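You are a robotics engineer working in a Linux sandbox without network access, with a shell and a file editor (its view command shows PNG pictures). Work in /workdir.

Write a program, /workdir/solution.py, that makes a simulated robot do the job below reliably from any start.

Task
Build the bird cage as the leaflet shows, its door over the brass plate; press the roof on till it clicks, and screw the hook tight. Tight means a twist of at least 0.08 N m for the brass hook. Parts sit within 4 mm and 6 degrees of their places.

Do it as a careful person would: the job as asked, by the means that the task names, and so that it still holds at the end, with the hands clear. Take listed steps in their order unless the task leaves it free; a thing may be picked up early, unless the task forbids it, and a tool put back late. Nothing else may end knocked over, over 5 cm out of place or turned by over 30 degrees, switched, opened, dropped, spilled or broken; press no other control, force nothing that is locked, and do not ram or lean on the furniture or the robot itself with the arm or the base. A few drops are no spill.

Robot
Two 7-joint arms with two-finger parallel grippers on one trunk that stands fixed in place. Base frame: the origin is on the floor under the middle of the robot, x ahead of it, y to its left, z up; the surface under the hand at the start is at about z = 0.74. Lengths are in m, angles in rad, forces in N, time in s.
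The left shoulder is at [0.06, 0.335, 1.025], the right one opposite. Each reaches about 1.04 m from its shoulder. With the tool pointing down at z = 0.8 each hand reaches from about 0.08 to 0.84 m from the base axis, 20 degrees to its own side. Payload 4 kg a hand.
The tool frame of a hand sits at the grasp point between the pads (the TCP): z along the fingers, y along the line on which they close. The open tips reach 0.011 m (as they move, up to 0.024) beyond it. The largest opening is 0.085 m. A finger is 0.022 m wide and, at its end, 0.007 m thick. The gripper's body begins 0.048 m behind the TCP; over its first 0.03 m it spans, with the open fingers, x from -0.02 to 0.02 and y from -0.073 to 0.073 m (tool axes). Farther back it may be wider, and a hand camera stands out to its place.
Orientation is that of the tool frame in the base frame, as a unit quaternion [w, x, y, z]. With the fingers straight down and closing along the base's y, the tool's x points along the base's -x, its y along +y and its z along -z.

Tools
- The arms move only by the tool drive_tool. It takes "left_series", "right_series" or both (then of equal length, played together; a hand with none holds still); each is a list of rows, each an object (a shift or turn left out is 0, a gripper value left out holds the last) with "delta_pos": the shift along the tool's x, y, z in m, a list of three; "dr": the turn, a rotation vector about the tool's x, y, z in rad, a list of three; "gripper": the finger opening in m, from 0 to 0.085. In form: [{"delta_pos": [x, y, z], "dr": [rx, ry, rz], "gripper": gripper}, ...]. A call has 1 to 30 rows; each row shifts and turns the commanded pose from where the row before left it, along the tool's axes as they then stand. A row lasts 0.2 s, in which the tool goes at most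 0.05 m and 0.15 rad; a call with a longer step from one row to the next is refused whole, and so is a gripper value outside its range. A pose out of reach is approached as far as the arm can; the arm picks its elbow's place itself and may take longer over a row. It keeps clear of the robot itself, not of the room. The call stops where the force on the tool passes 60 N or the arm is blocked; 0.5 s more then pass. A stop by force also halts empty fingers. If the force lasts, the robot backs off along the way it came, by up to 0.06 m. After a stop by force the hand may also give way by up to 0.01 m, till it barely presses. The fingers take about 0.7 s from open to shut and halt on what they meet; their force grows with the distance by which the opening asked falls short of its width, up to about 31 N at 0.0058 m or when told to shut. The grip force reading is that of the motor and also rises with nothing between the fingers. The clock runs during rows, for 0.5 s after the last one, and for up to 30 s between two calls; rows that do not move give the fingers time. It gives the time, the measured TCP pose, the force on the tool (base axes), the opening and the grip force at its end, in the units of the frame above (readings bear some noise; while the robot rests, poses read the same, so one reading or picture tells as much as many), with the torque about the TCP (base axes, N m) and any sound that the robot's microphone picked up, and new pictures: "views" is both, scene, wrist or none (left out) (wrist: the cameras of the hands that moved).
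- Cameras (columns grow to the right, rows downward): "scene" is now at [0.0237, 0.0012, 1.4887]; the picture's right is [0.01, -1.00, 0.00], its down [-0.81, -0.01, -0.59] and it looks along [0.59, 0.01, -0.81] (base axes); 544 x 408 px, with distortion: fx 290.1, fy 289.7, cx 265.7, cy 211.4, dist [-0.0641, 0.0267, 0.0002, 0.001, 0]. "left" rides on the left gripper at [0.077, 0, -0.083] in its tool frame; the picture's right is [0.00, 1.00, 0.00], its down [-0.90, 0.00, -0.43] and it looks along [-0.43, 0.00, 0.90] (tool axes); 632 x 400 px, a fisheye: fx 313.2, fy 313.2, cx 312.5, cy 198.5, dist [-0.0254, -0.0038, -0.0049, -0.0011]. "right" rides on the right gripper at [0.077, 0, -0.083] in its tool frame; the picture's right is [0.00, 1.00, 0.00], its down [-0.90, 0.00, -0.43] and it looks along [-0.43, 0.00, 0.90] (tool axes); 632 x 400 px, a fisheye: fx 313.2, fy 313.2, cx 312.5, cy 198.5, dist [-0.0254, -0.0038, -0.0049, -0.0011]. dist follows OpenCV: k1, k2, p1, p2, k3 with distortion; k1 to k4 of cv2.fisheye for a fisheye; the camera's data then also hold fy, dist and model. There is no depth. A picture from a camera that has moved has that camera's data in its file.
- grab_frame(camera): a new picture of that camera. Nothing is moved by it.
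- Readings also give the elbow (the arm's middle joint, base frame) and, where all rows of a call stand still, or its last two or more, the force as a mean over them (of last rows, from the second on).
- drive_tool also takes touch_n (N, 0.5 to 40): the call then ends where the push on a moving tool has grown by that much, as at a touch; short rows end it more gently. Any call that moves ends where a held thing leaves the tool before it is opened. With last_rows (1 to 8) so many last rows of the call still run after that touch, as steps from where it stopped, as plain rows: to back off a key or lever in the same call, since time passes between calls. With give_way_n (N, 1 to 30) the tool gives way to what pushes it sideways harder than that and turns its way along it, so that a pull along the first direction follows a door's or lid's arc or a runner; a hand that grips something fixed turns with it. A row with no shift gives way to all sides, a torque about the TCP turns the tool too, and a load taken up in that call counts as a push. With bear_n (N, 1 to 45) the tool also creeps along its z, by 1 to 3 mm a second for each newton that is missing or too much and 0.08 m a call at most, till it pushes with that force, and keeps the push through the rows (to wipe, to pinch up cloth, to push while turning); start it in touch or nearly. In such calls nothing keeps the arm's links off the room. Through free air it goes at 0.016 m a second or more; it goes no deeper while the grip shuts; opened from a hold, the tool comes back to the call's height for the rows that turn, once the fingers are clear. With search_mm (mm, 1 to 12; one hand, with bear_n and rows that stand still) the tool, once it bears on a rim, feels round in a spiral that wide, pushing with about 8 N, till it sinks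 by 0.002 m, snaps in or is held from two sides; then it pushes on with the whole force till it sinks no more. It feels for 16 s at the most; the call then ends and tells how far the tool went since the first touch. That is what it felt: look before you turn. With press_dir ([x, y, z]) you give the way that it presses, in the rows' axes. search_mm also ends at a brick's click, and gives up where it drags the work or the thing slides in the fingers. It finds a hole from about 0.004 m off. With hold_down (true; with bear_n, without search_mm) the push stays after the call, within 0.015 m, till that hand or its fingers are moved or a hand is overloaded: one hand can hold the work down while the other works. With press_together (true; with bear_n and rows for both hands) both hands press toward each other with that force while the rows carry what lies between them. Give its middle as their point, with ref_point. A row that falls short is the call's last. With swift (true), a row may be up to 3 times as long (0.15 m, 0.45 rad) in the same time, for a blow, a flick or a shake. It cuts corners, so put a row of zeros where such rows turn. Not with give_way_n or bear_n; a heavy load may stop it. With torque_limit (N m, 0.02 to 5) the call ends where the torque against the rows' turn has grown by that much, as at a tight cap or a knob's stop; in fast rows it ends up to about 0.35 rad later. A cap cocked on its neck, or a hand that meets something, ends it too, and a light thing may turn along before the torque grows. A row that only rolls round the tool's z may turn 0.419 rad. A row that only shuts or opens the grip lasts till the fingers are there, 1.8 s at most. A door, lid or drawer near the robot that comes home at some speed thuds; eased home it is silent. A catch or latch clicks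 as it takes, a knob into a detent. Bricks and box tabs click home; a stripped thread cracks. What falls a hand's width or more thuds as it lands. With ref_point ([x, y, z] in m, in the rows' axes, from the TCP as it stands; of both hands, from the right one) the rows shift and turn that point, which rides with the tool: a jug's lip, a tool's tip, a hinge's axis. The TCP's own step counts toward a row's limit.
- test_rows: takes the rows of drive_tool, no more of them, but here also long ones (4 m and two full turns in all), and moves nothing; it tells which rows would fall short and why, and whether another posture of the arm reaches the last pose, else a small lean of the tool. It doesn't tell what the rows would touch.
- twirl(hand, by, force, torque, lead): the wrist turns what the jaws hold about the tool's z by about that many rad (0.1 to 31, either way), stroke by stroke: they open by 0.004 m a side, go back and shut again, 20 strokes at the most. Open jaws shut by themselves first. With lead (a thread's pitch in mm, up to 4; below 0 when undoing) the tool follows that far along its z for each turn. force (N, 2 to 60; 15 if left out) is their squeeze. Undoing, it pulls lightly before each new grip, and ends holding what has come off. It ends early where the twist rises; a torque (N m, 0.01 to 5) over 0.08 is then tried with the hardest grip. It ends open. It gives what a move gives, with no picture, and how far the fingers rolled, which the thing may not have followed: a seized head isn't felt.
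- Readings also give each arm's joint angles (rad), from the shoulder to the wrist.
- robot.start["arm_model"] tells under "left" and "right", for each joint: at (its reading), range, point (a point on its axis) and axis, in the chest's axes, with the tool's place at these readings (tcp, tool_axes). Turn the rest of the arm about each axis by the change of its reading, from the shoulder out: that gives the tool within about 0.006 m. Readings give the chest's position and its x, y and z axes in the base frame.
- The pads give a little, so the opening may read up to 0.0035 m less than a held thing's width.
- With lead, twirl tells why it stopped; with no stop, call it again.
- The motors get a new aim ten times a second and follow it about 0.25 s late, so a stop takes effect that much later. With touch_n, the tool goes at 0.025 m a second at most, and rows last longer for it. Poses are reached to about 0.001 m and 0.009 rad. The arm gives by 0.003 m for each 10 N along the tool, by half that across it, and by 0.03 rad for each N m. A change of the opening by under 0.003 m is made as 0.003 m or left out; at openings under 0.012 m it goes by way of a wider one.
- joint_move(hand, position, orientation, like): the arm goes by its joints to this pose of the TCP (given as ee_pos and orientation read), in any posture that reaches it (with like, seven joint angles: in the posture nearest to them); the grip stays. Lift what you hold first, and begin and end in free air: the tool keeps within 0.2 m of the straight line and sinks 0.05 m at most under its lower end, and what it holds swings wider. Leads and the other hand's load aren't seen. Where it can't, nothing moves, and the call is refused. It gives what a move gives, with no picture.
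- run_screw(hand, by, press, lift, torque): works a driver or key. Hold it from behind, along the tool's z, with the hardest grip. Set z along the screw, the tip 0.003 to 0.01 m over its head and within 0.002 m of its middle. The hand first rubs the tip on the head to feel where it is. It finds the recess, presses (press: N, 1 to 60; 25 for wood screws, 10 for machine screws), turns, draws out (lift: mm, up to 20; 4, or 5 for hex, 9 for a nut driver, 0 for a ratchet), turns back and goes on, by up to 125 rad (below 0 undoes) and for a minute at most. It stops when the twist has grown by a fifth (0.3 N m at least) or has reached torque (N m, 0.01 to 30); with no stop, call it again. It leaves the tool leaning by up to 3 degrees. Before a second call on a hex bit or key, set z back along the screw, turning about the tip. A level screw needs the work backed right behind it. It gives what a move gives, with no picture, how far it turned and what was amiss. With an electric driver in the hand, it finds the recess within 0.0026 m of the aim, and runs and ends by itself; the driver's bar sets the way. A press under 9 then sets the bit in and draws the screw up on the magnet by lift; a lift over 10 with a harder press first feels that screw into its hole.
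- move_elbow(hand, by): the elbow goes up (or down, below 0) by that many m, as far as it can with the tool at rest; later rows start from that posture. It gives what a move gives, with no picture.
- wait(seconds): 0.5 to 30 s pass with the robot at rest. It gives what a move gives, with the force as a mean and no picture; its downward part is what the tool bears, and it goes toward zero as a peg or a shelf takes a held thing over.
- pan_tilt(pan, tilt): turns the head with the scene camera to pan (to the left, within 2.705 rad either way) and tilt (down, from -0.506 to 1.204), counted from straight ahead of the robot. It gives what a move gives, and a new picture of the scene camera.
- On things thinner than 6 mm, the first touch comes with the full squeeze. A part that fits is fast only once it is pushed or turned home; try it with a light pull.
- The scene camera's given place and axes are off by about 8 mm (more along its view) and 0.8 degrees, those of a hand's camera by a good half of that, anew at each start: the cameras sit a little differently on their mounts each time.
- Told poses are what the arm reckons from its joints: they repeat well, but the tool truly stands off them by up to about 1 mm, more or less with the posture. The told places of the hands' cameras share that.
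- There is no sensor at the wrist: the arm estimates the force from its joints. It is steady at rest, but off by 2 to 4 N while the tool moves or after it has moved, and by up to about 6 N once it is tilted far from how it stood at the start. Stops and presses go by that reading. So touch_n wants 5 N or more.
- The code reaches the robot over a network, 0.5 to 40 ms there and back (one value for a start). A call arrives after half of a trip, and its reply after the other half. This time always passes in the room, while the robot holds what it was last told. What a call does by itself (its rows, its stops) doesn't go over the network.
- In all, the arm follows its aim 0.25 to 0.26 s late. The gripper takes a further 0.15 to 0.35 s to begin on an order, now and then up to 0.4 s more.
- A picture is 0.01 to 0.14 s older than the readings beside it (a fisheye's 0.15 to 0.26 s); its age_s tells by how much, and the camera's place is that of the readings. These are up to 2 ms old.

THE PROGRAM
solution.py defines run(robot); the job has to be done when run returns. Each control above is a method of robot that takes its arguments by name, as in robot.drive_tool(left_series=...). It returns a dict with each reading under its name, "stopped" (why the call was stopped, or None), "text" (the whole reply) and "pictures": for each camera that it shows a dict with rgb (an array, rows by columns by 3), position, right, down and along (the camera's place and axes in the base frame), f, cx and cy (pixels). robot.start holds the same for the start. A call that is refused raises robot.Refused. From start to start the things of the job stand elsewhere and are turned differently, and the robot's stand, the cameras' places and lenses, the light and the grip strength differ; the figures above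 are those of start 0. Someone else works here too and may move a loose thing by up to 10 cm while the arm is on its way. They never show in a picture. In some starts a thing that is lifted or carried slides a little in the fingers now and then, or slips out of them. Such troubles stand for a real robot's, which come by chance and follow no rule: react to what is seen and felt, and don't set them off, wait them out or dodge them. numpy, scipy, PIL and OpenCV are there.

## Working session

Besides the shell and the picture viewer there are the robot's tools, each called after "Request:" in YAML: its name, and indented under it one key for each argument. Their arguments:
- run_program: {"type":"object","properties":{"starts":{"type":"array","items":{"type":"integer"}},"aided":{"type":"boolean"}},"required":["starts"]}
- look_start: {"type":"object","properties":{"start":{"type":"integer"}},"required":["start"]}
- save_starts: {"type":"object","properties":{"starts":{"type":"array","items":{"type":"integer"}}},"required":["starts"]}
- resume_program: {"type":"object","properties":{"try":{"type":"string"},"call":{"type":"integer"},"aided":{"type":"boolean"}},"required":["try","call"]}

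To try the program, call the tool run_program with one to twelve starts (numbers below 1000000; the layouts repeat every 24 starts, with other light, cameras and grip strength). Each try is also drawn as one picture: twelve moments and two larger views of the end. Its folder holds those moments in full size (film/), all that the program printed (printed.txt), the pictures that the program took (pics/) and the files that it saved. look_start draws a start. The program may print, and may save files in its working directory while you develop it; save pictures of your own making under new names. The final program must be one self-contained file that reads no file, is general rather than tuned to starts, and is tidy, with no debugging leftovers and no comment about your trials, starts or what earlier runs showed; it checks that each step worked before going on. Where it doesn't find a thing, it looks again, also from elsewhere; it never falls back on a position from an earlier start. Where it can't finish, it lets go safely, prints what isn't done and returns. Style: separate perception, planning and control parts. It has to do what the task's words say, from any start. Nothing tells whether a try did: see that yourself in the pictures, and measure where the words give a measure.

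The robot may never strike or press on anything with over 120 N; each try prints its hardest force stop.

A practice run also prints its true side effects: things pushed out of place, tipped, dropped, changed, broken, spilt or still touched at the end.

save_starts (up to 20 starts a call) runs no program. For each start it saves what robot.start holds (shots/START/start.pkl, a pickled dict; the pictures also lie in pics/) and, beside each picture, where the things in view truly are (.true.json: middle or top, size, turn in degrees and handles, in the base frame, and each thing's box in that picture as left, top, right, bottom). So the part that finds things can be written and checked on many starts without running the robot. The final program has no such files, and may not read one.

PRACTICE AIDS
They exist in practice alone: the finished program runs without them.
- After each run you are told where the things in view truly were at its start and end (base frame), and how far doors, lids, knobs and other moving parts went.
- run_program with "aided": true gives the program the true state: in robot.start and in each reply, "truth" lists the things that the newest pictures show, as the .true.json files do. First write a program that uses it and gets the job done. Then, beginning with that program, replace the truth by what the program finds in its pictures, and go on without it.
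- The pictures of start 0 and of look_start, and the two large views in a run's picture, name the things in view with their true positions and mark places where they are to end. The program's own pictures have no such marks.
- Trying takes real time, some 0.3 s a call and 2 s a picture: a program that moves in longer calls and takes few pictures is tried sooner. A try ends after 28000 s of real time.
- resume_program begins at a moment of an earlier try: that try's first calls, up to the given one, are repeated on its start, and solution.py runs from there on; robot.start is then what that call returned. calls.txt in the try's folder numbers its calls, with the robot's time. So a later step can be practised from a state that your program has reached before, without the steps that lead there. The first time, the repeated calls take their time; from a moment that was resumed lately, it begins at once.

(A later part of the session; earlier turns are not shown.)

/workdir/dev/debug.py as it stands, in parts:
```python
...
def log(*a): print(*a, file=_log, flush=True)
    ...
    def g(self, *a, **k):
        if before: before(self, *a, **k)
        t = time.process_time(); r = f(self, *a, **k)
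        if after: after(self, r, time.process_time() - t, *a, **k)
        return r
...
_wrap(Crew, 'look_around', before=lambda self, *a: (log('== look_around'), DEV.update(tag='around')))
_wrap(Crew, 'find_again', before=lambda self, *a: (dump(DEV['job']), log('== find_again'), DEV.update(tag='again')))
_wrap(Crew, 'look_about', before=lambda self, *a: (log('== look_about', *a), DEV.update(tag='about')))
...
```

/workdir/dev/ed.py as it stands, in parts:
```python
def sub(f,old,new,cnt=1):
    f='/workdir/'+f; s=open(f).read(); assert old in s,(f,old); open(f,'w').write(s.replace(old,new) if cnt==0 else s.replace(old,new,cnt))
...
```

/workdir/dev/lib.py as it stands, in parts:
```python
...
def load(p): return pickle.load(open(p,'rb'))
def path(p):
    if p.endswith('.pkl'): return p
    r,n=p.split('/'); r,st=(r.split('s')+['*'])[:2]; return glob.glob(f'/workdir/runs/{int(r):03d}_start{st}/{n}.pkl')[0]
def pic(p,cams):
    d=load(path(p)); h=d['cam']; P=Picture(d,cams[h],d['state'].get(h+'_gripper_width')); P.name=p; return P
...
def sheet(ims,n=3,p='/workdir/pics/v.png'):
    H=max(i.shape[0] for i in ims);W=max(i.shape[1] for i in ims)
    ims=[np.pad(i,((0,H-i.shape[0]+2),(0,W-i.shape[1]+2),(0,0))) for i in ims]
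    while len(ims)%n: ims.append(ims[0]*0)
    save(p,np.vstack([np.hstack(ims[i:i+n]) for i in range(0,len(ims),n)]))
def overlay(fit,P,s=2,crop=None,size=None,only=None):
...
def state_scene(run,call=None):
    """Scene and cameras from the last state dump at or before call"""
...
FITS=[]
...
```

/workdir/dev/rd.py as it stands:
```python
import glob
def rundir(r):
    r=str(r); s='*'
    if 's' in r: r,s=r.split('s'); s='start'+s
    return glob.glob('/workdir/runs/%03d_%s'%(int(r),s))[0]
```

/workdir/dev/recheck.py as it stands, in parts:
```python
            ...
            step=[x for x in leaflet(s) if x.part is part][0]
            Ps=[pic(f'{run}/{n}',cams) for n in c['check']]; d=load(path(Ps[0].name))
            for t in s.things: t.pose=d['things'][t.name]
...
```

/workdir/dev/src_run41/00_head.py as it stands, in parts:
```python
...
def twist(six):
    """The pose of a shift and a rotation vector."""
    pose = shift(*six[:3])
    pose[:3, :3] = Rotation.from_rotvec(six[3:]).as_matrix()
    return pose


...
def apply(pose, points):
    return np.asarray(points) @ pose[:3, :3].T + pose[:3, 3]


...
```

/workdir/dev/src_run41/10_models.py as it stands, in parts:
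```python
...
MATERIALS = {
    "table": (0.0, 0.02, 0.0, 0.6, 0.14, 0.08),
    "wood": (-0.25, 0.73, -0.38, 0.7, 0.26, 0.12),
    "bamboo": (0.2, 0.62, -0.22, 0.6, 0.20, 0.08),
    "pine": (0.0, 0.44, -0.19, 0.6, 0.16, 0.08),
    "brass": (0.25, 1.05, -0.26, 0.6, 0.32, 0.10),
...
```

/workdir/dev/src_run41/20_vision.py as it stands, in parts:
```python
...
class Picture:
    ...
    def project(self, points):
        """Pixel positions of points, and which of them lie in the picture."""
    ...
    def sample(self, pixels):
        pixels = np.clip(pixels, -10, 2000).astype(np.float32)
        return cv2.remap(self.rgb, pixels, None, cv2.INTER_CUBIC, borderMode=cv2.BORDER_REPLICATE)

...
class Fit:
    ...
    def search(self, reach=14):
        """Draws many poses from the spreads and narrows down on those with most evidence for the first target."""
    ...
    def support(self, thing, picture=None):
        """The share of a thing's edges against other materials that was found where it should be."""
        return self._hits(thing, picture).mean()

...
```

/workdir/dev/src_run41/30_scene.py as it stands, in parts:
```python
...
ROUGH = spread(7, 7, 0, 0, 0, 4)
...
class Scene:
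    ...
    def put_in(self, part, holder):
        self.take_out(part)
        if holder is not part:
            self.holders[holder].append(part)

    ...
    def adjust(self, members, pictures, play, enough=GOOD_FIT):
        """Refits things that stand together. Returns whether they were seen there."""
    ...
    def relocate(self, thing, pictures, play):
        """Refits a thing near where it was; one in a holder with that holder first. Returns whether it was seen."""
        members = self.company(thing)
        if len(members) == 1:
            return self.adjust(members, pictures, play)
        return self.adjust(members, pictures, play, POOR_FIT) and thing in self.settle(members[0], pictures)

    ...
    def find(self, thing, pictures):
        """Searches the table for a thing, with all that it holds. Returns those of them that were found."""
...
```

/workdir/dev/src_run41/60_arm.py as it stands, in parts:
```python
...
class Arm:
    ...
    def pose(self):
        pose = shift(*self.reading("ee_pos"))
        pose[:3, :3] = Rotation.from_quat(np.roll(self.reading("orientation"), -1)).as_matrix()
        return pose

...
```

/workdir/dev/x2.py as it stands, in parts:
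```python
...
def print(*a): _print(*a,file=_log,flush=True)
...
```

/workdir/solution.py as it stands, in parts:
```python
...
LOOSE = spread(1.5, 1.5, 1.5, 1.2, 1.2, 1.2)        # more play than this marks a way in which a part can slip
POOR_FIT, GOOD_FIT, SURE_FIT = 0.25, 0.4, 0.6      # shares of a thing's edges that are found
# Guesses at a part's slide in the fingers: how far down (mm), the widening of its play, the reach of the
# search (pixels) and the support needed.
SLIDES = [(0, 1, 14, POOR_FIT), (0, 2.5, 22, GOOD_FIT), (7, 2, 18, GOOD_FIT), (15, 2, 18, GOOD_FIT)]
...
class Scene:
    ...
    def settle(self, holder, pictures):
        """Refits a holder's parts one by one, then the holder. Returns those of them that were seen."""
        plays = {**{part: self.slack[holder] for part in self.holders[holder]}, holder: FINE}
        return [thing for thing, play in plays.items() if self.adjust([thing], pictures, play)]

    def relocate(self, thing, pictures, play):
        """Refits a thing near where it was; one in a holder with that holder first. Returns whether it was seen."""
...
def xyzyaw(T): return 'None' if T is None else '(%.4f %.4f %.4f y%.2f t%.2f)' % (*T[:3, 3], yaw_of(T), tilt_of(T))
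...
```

```bash
cd /workdir && python3 - <<'E'
import glob,re
for r in sorted(glob.glob('runs/040_start*')+glob.glob('runs/046_start*')):
    L=open(r+'/log.txt').read()
    m=re.search(r'== run perch.*?(== lift|TROUBLE)',L,re.S)
    if not m: continue
    v=[float(x) for x in re.findall(r'FIT perch:([\d.]+)',m[0])]
    print(r[5:],[max(v[i:i+17]) for i in range(0,len(v),17)],end=' | ')
    # weakest locate supports of the other parts
    out=[]
    for name in ('floor pan','first side grille','second side grille','back grille','front grille','first seed cup','sliding door','roof','hook'):
        m=re.search(r'== run %s.*?(== lift|TROUBLE)'%name,L,re.S)
        if m:
            parts=re.split(r'  #\d+ p\d+',m[0])[1:]
            out.append('/'.join('%d'%(100*max([float(x) for x in re.findall(r'FIT %s:([\d.]+)'%name,p)] or [0])) for p in parts))
    print(' '.join(out))
E
n=$(grep -n '== run perch' runs/046_start197/log.txt | head -1 | cut -d: -f1); head -n $n runs/046_start197/log.txt | grep -c ' FIT '
```

```text
040_start100 [0.76, 0.75] | 62/72 87/85 86/85 90/80 80/84 89/85 87/80 87/68 82/79
040_start101 [0.76, 0.79] | 78/77 86/93 85/93 85/91 88/86 89/92 70/69 81/72 84/80
040_start102 [0.9, 0.79] | 83/81 71/87 87/94 91/94 88/86 89/87 79/76 74/66 73/83
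040_start103 [0.66, 0.65] | 87/86 87/89 82/83 84/79 89/88 89/94 84/83 80/75 81/86
040_start72 [0.44, 0.54] | 88/76 84/74 85/89 87/85 79/79 89/85 83/76 78/66 75/71
040_start77 [0.87, 0.84] | 86/83 85/94 90/85 92/86 86/83 89/88 91/69 76/72 82/78
040_start81 [0.55, 0.52] | 79/72 86/84 93/91 83/85 89/87 89/0 89/86 89/73 85/79
040_start82 [0.61, 0.82] | 84/81 85/90 93/89 89/92 87/89 89/92 79/77 80/73 78/78
040_start96 [0.68, 0.72] | 89/84 94/86 89/92 92/90 88/86 89/94 82/79 85/75 71/86
040_start97 [0.69, 0.78] | 87/85 79/77 89/86 89/87 89/89 89/92 87/72 70/66 78/62
040_start99 [0.83, 0.87] | 73/88 87/87 85/84 93/93 83/82 89/91 85/79 78/74 84/82
046_start126 [0.67, 0.73] | 81/76 76/85 89/88 92/87 92/87 89/91 88/68 78/70 77/83
046_start129 [0.66, 0.64] | 86/73 93/90 85/84 90/92 80/94 89/93 79/83 77/71 80/80
046_start168 [0.72, 0.84] | 92/81 91/90 84/87 90/89 84/87 89/93 88/90 84/74 83/88
046_start174 [0.7, 0.75] | 80/88 76/91 90/88 89/93 79/79 89/92 88/76 85/71 82/77
046_start193 [0.74, 0.8] | 79/79 89/89 94/89 88/89 89/92 89/80 83/62 78/69 78/76
046_start197 [0.33] | 75/75 84/87 87/88 88/80 85/87 89/89 88/75 78/72 83/81
046_start267 [0.64, 0.74] | 87/72 89/84 88/81 88/90 76/89 89/94 84/80 81/76 82/80
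046_start268 [0.8, 0.84] | 90/59 89/85 87/85 86/89 82/78 89/93 84/83 79/70 82/77
046_start269 [0.59, 0.7] | 84/81 85/73 89/77 86/84 86/76 89/91 80/74 86/70 82/73
046_start270 [0.64, 0.81] | 84/73 64/86 91/94 89/92 90/84 89/89 68/54 57/56 69/67
046_start289 [0.78, 0.72] | 85/83 85/90 89/87 90/87 90/89 89/0 79/80 86/72 72/83
046_start98 [0.83, 0.84] | 79/82 92/91 82/84 85/90 83/88 87/91 90/84 84/73 85/81
372
```

```bash
cd /workdir/dev && sed -n '/^PERCH = /,+4p' ../src/10_models.py; grep -A3 '== run perch' ../runs/046_start197/log.txt ../runs/040_start72/log.txt ../runs/040_start81/log.txt ../runs/040_start102/log.txt | grep -v FIT | grep ' p[0-9]' | head; cat > a.py <<'E'
from lib import *
import re
ims=[]
for r in ('046_start197','040_start72','040_start81','040_start102'):
    L=open(f'/workdir/runs/{r}/log.txt').read(); i=L.index('== run perch'); k=L[:i].count(' FIT ')
    a=cv2.imread(glob.glob(f'/workdir/runs/{r}/f{k+10:03d}_*.jpg')[0])[:,:,::-1]
    m=((a[...,0]>235)&(a[...,1]<40))|((a[...,1]>235)&(a[...,0]<40)); y,x=np.nonzero(m); cx,cy=int(np.median(x)),int(np.median(y))
    ims.append(cv2.resize(a[max(cy-70,0):cy+70,max(cx-190,0):cx+190],None,fx=2,fy=2))
sheet(ims,2)
E
python3 a.py
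```

```text
PERCH = Shape([rod("wood", (-90, 0, 0), (90, 0, 0), 12)])
PERCH_HOLDER = Shape([box("pine", (-80, 80), (-22, 22), (0, 18))]
                     + [box("pine", x, y, (18, 34), traced=False) for x in both((55, 66)) for y in both((6.5, 10))])

CUP = Shape([tube("china", 30, 23.6, (1, 15.8)), tube("china", 37, 30.6, (13, 31)),
../runs/046_start197/log.txt-  #414 p101 left run perch
../runs/046_start197/log.txt-  #435 p106 left run perch
numpy/_core/fromnumeric.py:3860: RuntimeWarning: Mean of empty slice.
  return _methods._mean(a, axis=axis, dtype=dtype,
numpy/_core/_methods.py:144: RuntimeWarning: invalid value encountered in scalar divide
  ret = ret.dtype.type(ret / rcount)
Traceback (most recent call last):
  File "/workdir/dev/a.py", line 7, in <module>
    m=((a[...,0]>235)&(a[...,1]<40))|((a[...,1]>235)&(a[...,0]<40)); y,x=np.nonzero(m); cx,cy=int(np.median(x)),int(np.median(y))
                                                                                              ~~~^^^^^^^^^^^^^^
ValueError: cannot convert float NaN to integer
```

View /workdir/pics/v.png

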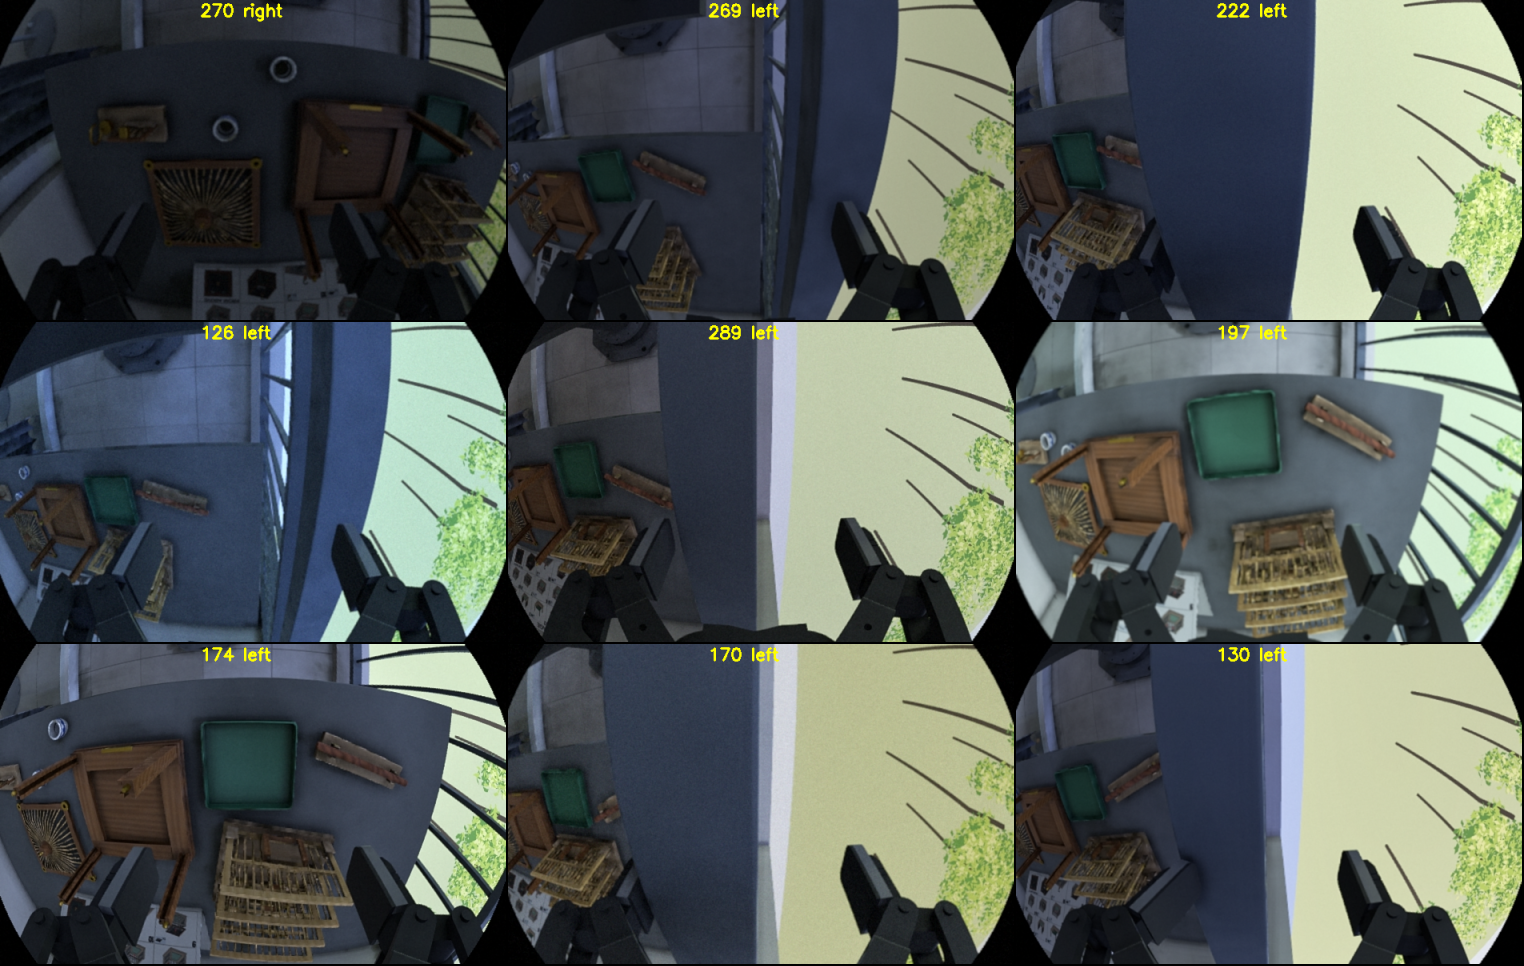

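```bash
cd /workdir/dev && sed -n 80,200p lib.py | grep -n 'def \|FITS' ; cat > pf.py <<'E'
"""pf.py: refits of the perch in its holder before the grasp"""
from lib import *
import re
def cases(runs):
    for r in runs:
        L=open(rundir(r)+'/log.txt').read()
        for m in re.finditer(r'== run perch.*?(== lift|TROUBLE)',L,re.S):
            for c,n in re.findall(r'#(\d+) (p\d+)',m[0]): yield r,int(c),n
def refit(r,c,n):
    s,cams=state_scene(r,c); P=pic(f'{r}/{n}',cams); d=load(path(P.name))
    for t in s.things: t.pose=d['things'][t.name]
    del FITS[:]; ok=s.relocate(s.perch,[P],ROUGH)
    f=max((f for f in FITS if f.targets[0].name=='perch'),key=lambda f:f.support(f.targets[0])); return s,P,f,ok
if __name__=='__main__':
    ims=[]
    for r in ('46s197','40s72','40s81','40s102'):
        for a in list(cases([r]))[:2]:
            s,P,f,ok=refit(*a); g=f.targets[0]; g.pose=s.perch.pose if ok else f.prior[g]@twist(f.state[:6]*f.scale[:6])
            t=f.traces[0]; px=P.project(apply(g.pose,t.points))[0]; 
            tones=[P.tones(P.sample((t.pixels+k*t.normal)[None]))[0] for k in (-2,2)]
            mats=np.array(list(MATERIALS))[t.sides]; w=np.vstack([tn[m=='wood'] for tn,m in zip(tones,mats)]); p=np.vstack([tn[m=='pine'] for tn,m in zip(tones,mats)])
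            print(a,'%.2f'%f.support(g),'wood',np.median(w,0),'pine',np.median(p,0),'ev',np.percentile(t.evidence[:,len(t.offsets)//2-3:len(t.offsets)//2+4].max(1),(25,50,75)))
            ims.append(overlay(f,P,crop=True,size=700))
    sheet(ims,2)
E
OMP_NUM_THREADS=1 python3 pf.py
```

```text
6:def wireframe(P,things,scenery,centre,size,px=440,gain=None,draw=True,label=''):
19:def show(names,n=3,s=1.0,gain=None):
26:def cams0():
29:def toolpose(nm,h):
31:def scene_at(nm,cams=None):
37:def by_key(s): return dict(frame=s.frame, pan=s.pan, rack=s.rack, front=s.front, side1=s.sides[0], side2=s.sides[1], back=s.back, cup1=s.cups[0], cup2=s.cups[1], perch=s.perch, pholder=s.perch_holder, door=s.door, dholder=s.door_holder, roof=s.roof, hook=s.hook)
38:def shot_scene(n):
42:def shot_pic(n,h):
46:def material_samples(P,s,out):
55:def cams0():
60:def state_scene(run,call=None):
64:    def orth(p):
75:def xyzyaw(T): return 'None' if T is None else '(%.4f %.4f %.4f y%.2f t%.2f)' % (*T[:3, 3], yaw_of(T), tilt_of(T))
76:FITS=[]
78:def _r(self,*a,**k):
79:    r=_ref(self,*a,**k); FITS.append(self); self.poses={t:t.pose for t in self.targets}
83:def fitpics(fit,**k):
('46s197', 393, 'p096') 0.33 wood [-0.29  0.64 -0.41] pine [-0.23  0.44 -0.2 ] ev [0.1  0.18 0.3 ]
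('46s197', 414, 'p101') 0.26 wood [-0.09  0.64 -0.41] pine [-0.04  0.45 -0.22] ev [0.11 0.15 0.25]
('40s72', 422, 'p103') 0.44 wood [-0.2   0.65 -0.41] pine [-0.16  0.43 -0.21] ev [0.12 0.21 0.31]
('40s72', 425, 'p104') 0.55 wood [-0.17  0.63 -0.41] pine [-0.18  0.43 -0.21] ev [0.15 0.24 0.42]
('40s81', 439, 'p107') 0.55 wood [-0.16  0.63 -0.4 ] pine [-0.15  0.43 -0.2 ] ev [0.19 0.27 0.38]
('40s81', 442, 'p108') 0.53 wood [-0.07  0.62 -0.41] pine [-0.1   0.43 -0.2 ] ev [0.12 0.22 0.4 ]
('40s102', 379, 'p091') 0.90 wood [-0.16  0.66 -0.43] pine [-0.14  0.42 -0.2 ] ev [0.4  0.63 0.77]
('40s102', 382, 'p092') 0.78 wood [-0.19  0.65 -0.42] pine [-0.24  0.42 -0.2 ] ev [0.44 0.62 0.79]
```

View /workdir/pics/v.png

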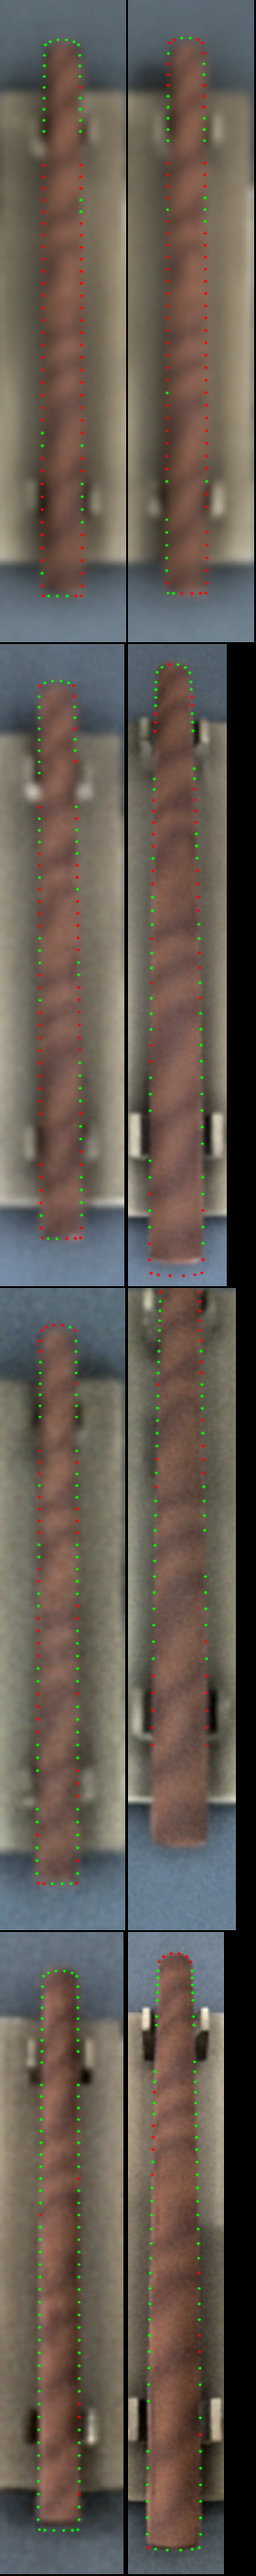

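```bash
cd /workdir/dev && cat > a.py <<'E'
from lib import *
import re
for r in sorted(glob.glob('/workdir/runs/03[6-9]_start*')+glob.glob('/workdir/runs/04*_start*')):
    if not os.path.exists(r+'/log.txt'): continue
    L=open(r+'/log.txt').read(); i=L.find('== check perch')
    if i<0: continue
    j=L.find('== find_again',i)
    if j<0: continue
    run='%ds%s'%(int(r.split('/')[-1][:3]),r.split('start')[1]); pics=re.findall(r'#(\d+) (p\d+) left',L[j:])[:2]
    s,cams=state_scene(run,int(pics[0][0])); s.put_in(s.perch,s.perch_holder); s.perch.pose=s.perch_holder.pose@s.homes[s.perch][1]
    out=[]
    for c,n in pics:
        del FITS[:]; s.adjust([s.perch],[pic(f'{run}/{n}',cams)],s.slack[s.perch_holder],2); out.append(max(f.support(f.targets[0]) for f in FITS))
    print(run,np.round(out,2))
E
OMP_NUM_THREADS=1 timeout 500 python3 a.py
```

```text
36s24 [0.08 0.  ]
36s27 [0.08 0.07]
37s51 [0.12 0.08]
37s52 [0.06 0.01]
37s55 [0.11 0.07]
37s59 [0.09 0.02]
39s72 [0.07 0.05]
39s78 [0.09 0.04]
40s100 [0.16 0.  ]
40s103 [0.05 0.08]
```

```bash
cd /workdir && python3 - <<'E'
exec(open('dev/ed.py').read())
sub(S,'''POOR_FIT, GOOD_FIT, SURE_FIT = 0.25, 0.4, 0.6      # shares of a thing's edges that are found
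''','''POOR_FIT, GOOD_FIT, SURE_FIT = 0.25, 0.4, 0.6       # shares of a thing's edges that are found
FAINT_FIT = 0.2                                     # the perch is about as bright as the holder under it
''')
sub(S,'''        return [thing for thing, play in plays.items() if self.adjust([thing], pictures, play)]
''','''        return [thing for thing, play in plays.items()
                if self.adjust([thing], pictures, play, FAINT_FIT if thing is self.perch else GOOD_FIT)]
''')
E
cd dev && cat > a.py <<'E'
from pf import *
for a in cases(['46s197','40s72','40s81']):
    s,P,f,ok=refit(*a); print(a,ok,xyzyaw(s.perch.pose))
E
OMP_NUM_THREADS=1 python3 a.py; cd ..; python3 dev/build.py final; python3 dev/lint.py | grep -v shadow; awk 'length>120' solution.py; grep -n 'truth\|open(\|pickle\|DEV\|imwrite' solution.py; cat src/00_head.py
```

```text
('46s197', 393, 'p096') True (0.5011 0.3787 0.7720 y64.96 t0.00)
('46s197', 414, 'p101') True (0.5014 0.3776 0.7720 y65.25 t0.00)
('46s197', 435, 'p106') True (0.5010 0.3780 0.7720 y65.10 t0.00)
('46s197', 438, 'p107') True (0.5000 0.3787 0.7720 y65.00 t0.00)
('40s72', 422, 'p103') True (0.5109 0.3778 0.7720 y94.31 t0.00)
('40s72', 425, 'p104') True (0.5110 0.3808 0.7720 y94.13 t0.00)
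('40s81', 439, 'p107') True (0.5312 0.3774 0.7720 y-70.34 t0.00)
('40s81', 442, 'p108') True (0.5308 0.3770 0.7720 y-70.34 t0.00)
2447 lines
once: []
attrs set()
"""Builds the bird cage in the leaflet's order with two arms.

The file has four parts:
  models      the measured shapes of the kit's parts, the hand and the room
  perception  finds parts in the pictures and fits their poses to the edges seen
  planning    arm postures, grips and the place to which the grille rack is drawn
  control     arm moves, and the assembly steps with their checks

Poses are 4 x 4 matrices in the base frame, in metres. Shapes are written in millimetres.
"""
import contextlib
import itertools
import math
import re
from collections import namedtuple
from functools import cached_property, lru_cache

import cv2
import numpy as np
from numpy.linalg import inv as inverse
from scipy.ndimage import gaussian_filter, gaussian_filter1d, maximum_filter
from scipy.spatial.transform import Rotation

MM = 0.001
DEG = math.pi / 180
TABLE_Z = 0.74
UP = np.array([0.0, 0.0, 1.0])


def shift(x=0.0, y=0.0, z=0.0):
    pose = np.eye(4)
    pose[:3, 3] = x, y, z
    return pose


def turn(axis, degrees):
    i, j = {"x": (1, 2), "y": (2, 0), "z": (0, 1)}[axis]
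    pose = np.eye(4)
    pose[i, i] = pose[j, j] = math.cos(degrees * DEG)
    pose[j, i] = math.sin(degrees * DEG)
    pose[i, j] = -pose[j, i]
    return pose


def twist(six):
    """The pose of a shift and a rotation vector."""
    pose = shift(*six[:3])
    pose[:3, :3] = Rotation.from_rotvec(six[3:]).as_matrix()
    return pose


def untwist(pose):
    return np.r_[pose[:3, 3], Rotation.from_matrix(pose[:3, :3]).as_rotvec()]


def apply(pose, points):
    return np.asarray(points) @ pose[:3, :3].T + pose[:3, 3]


def unit(vectors):
    return vectors / (np.linalg.norm(vectors, axis=-1, keepdims=True) + 1e-12)


def raised(pose, height):
    return shift(z=height) @ pose


def yaw_of(pose):
    return math.atan2(pose[1, 0], pose[0, 0]) / DEG


def tilt_of(pose):
    return math.acos(np.clip(pose[2, 2], -1, 1)) / DEG


def upright(x, y, z, yaw):
    return shift(x, y, z) @ turn("z", yaw)


def levelled(pose):
    return upright(*pose[:3, 3], yaw_of(pose))


def trued(pose):
    """The pose levelled, unless it is far from upright."""
    return levelled(pose) if tilt_of(pose) < 6 else pose


def gap(a, b):
    """Distance (m) and angle (degrees) between two poses."""
    six = untwist(inverse(a) @ b)
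    return np.linalg.norm(six[:3]), np.linalg.norm(six[3:]) / DEG


def blend(a, b, share):
    return a @ twist(untwist(inverse(a) @ b) * share)
```

```bash
cd /workdir && grep -n '#' solution.py | grep -v '# ====' | cut -c1-170
```

```text
100:# Models
103:# Colour of each material against the table's grey: log brightness, log(R/B), log(G/R),
104:# then the spread of each.
271:GROOVE = 95.2 * MM      # from the cage's middle to the plane of a grille
272:SILL = 29 * MM          # the grilles stand this high in the frame
273:RECESS = 17 * MM        # and the floor pan this high
276:PIN = 97.6              # mm from the middle to a pin or eyelet, along each axis
290:PLATE = np.linspace((-103.5, -27, 28.5), (-103.5, 27, 28.5), 13) * MM      # along the top of the brass plate
310:RINGS = [(43, 25.2), (-43, 25.2)]       # middles of the cup rings on the back grille
320:SHELF = 18 * MM         # top of each holder's base plate
345:HUB_TOP, STUD_TOP = 52 * MM, 63 * MM    # over the roof's underside
354:# The bare part of the table; the leaflet lies beyond it.
384:# Perception: pictures, and the fitting of shapes to their edges
387:# The hand camera as told, in the tool frame.
398:NOWHERE = shift(z=-20)      # the pose of what has not been found: out of every sight and way
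566:        self.grain = np.clip(self.SHAPE_ERROR * picture.data["f"] / self.distance, 1, 2)       # pixels
604:    NOISE = 1.0     # pixels; more than one edge point's error, as neighbours err alike
712:# Perception: searching the whole table by colour
720:    RIM = 55        # cells around the part of the table that is searched
721:    UNSEEN = -0.15  # the log odds of a place that no picture shows
858:        # Many poses start with one of their points on a marked cell and climb by chance steps. The worse ones drop out.
886:# Perception: the things on the table
891:LOOSE = spread(1.5, 1.5, 1.5, 1.2, 1.2, 1.2)        # more play than this marks a way in which a part can slip
892:POOR_FIT, GOOD_FIT, SURE_FIT = 0.25, 0.4, 0.6       # shares of a thing's edges that are found
893:FAINT_FIT = 0.2                                     # the perch is about as bright as the holder under it
894:# Guesses at a part's slide in the fingers: how far down (mm), the widening of its play, the reach of the
895:# search (pixels) and the support needed.
897:SIDE_SLIDES = (-9, 9, -18, 18, -28, 28)    # further guesses for a grille, along its rails (mm)
898:# A long part's sides fit wherever it has crept along them, so it is tried at steps along its length:
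899:# how many to either side, and by how many edge points such a fit has to beat the one in place.
903:# The yaws at which each shape is sought, counted from its last one.
937:        # The holder that each part comes in, and its place there.
944:        self.fallen = {}        # the parts that may lie any way up, and the poses from which they fell
945:        # The parts that each holder has in it, and how far they may shift there.
1040:            # A grille looks much alike from both sides, but it seldom spins round as it falls.
1133:# Planning: what the arms can reach
1139:SWIVELS = np.arange(-40, 51, 10) * DEG      # of the elbow about the shoulder-wrist line, from straight up
1140:ROOM = {"left": 0.47, "right": 0.53}        # a wrist farther out comes near to the railing or the wall
1234:# Planning: grips, transfers, views and the way of the rack
1237:CARRY_Z = TABLE_Z + PIN_TOP + 16 * MM   # a carried part's underside passes this high
1238:UNSEAT = 0.05                           # a part is free of its holder this far up
1239:BACK_OFF = 0.04                         # the last stretch to a grip runs along the fingers
1240:STAND_BY = 0.15                         # a hand that takes a part over first stands this far from it
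1262:# The other hand's share in a transfer: its grip and first joints, and the part's pose as it changes hands.
1264:# How the left camera looks at a place; the right one's is mirrored. With a sweep, it waits and
1265:# first looks that many degrees further round, and swings over for a second look.
1331:# How the other hand takes a part that lies badly, to hand it over.
1620:# Control: the arms
1659:        self.aim = self.pose        # the pose last commanded
1660:        self.lag = np.eye(4)        # from the pose reached to the pose commanded, on average
1661:        self.way_back = None        # the pose through which it leaves a tight spot
1663:        self.hold = None            # the load's pose in the tool frame
1727:                step = np.r_[step[:3].round(4), step[3:].round(3)]      # as finely as the robot takes them
1805:# Control: both arms at the table
1808:# Rounds of places (x, y on the hand's own side, camera's elevation and distance) from which the table is searched.
1812:# Azimuth, elevation and roll of the views of the frame on which the left camera is calibrated.
1814:# How a hand looks at the place where something fell.
2003:# Control: one part's way into the cage
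2009:# seat: gives the part's goal; entry: how far above it the part first meets what receives it;
2010:# receivers: the parts that it goes into, with their play; slip: its play in the fingers (tool axes);
2011:# view: from where the other hand watches;
2012:# standoff: how far beside its seat, along the seat's y, it comes down to its entry.
2024:    SEATED = 4 * MM     # a part that stops higher than this over its seat has not gone in
2043:        self.lookout = []   # the helper's arc of views
2282:        # The loose cage may have slid under the hand, so the hook is expected where the fingers turned it.
2296:# Control: the job
2338:        self.steps = leaflet(self.scene)    # those still to do
2376:            scene.take_out(part)      # it now stands on its stud, to be taken anew from above
```

```bash
cd /workdir && cp -r src dev/src_final1 && cp solution.py dev/solution_final1.py && md5sum solution.py
```

```text
26b08bc6c3b61d448ad3ff97c1090807  solution.py
```

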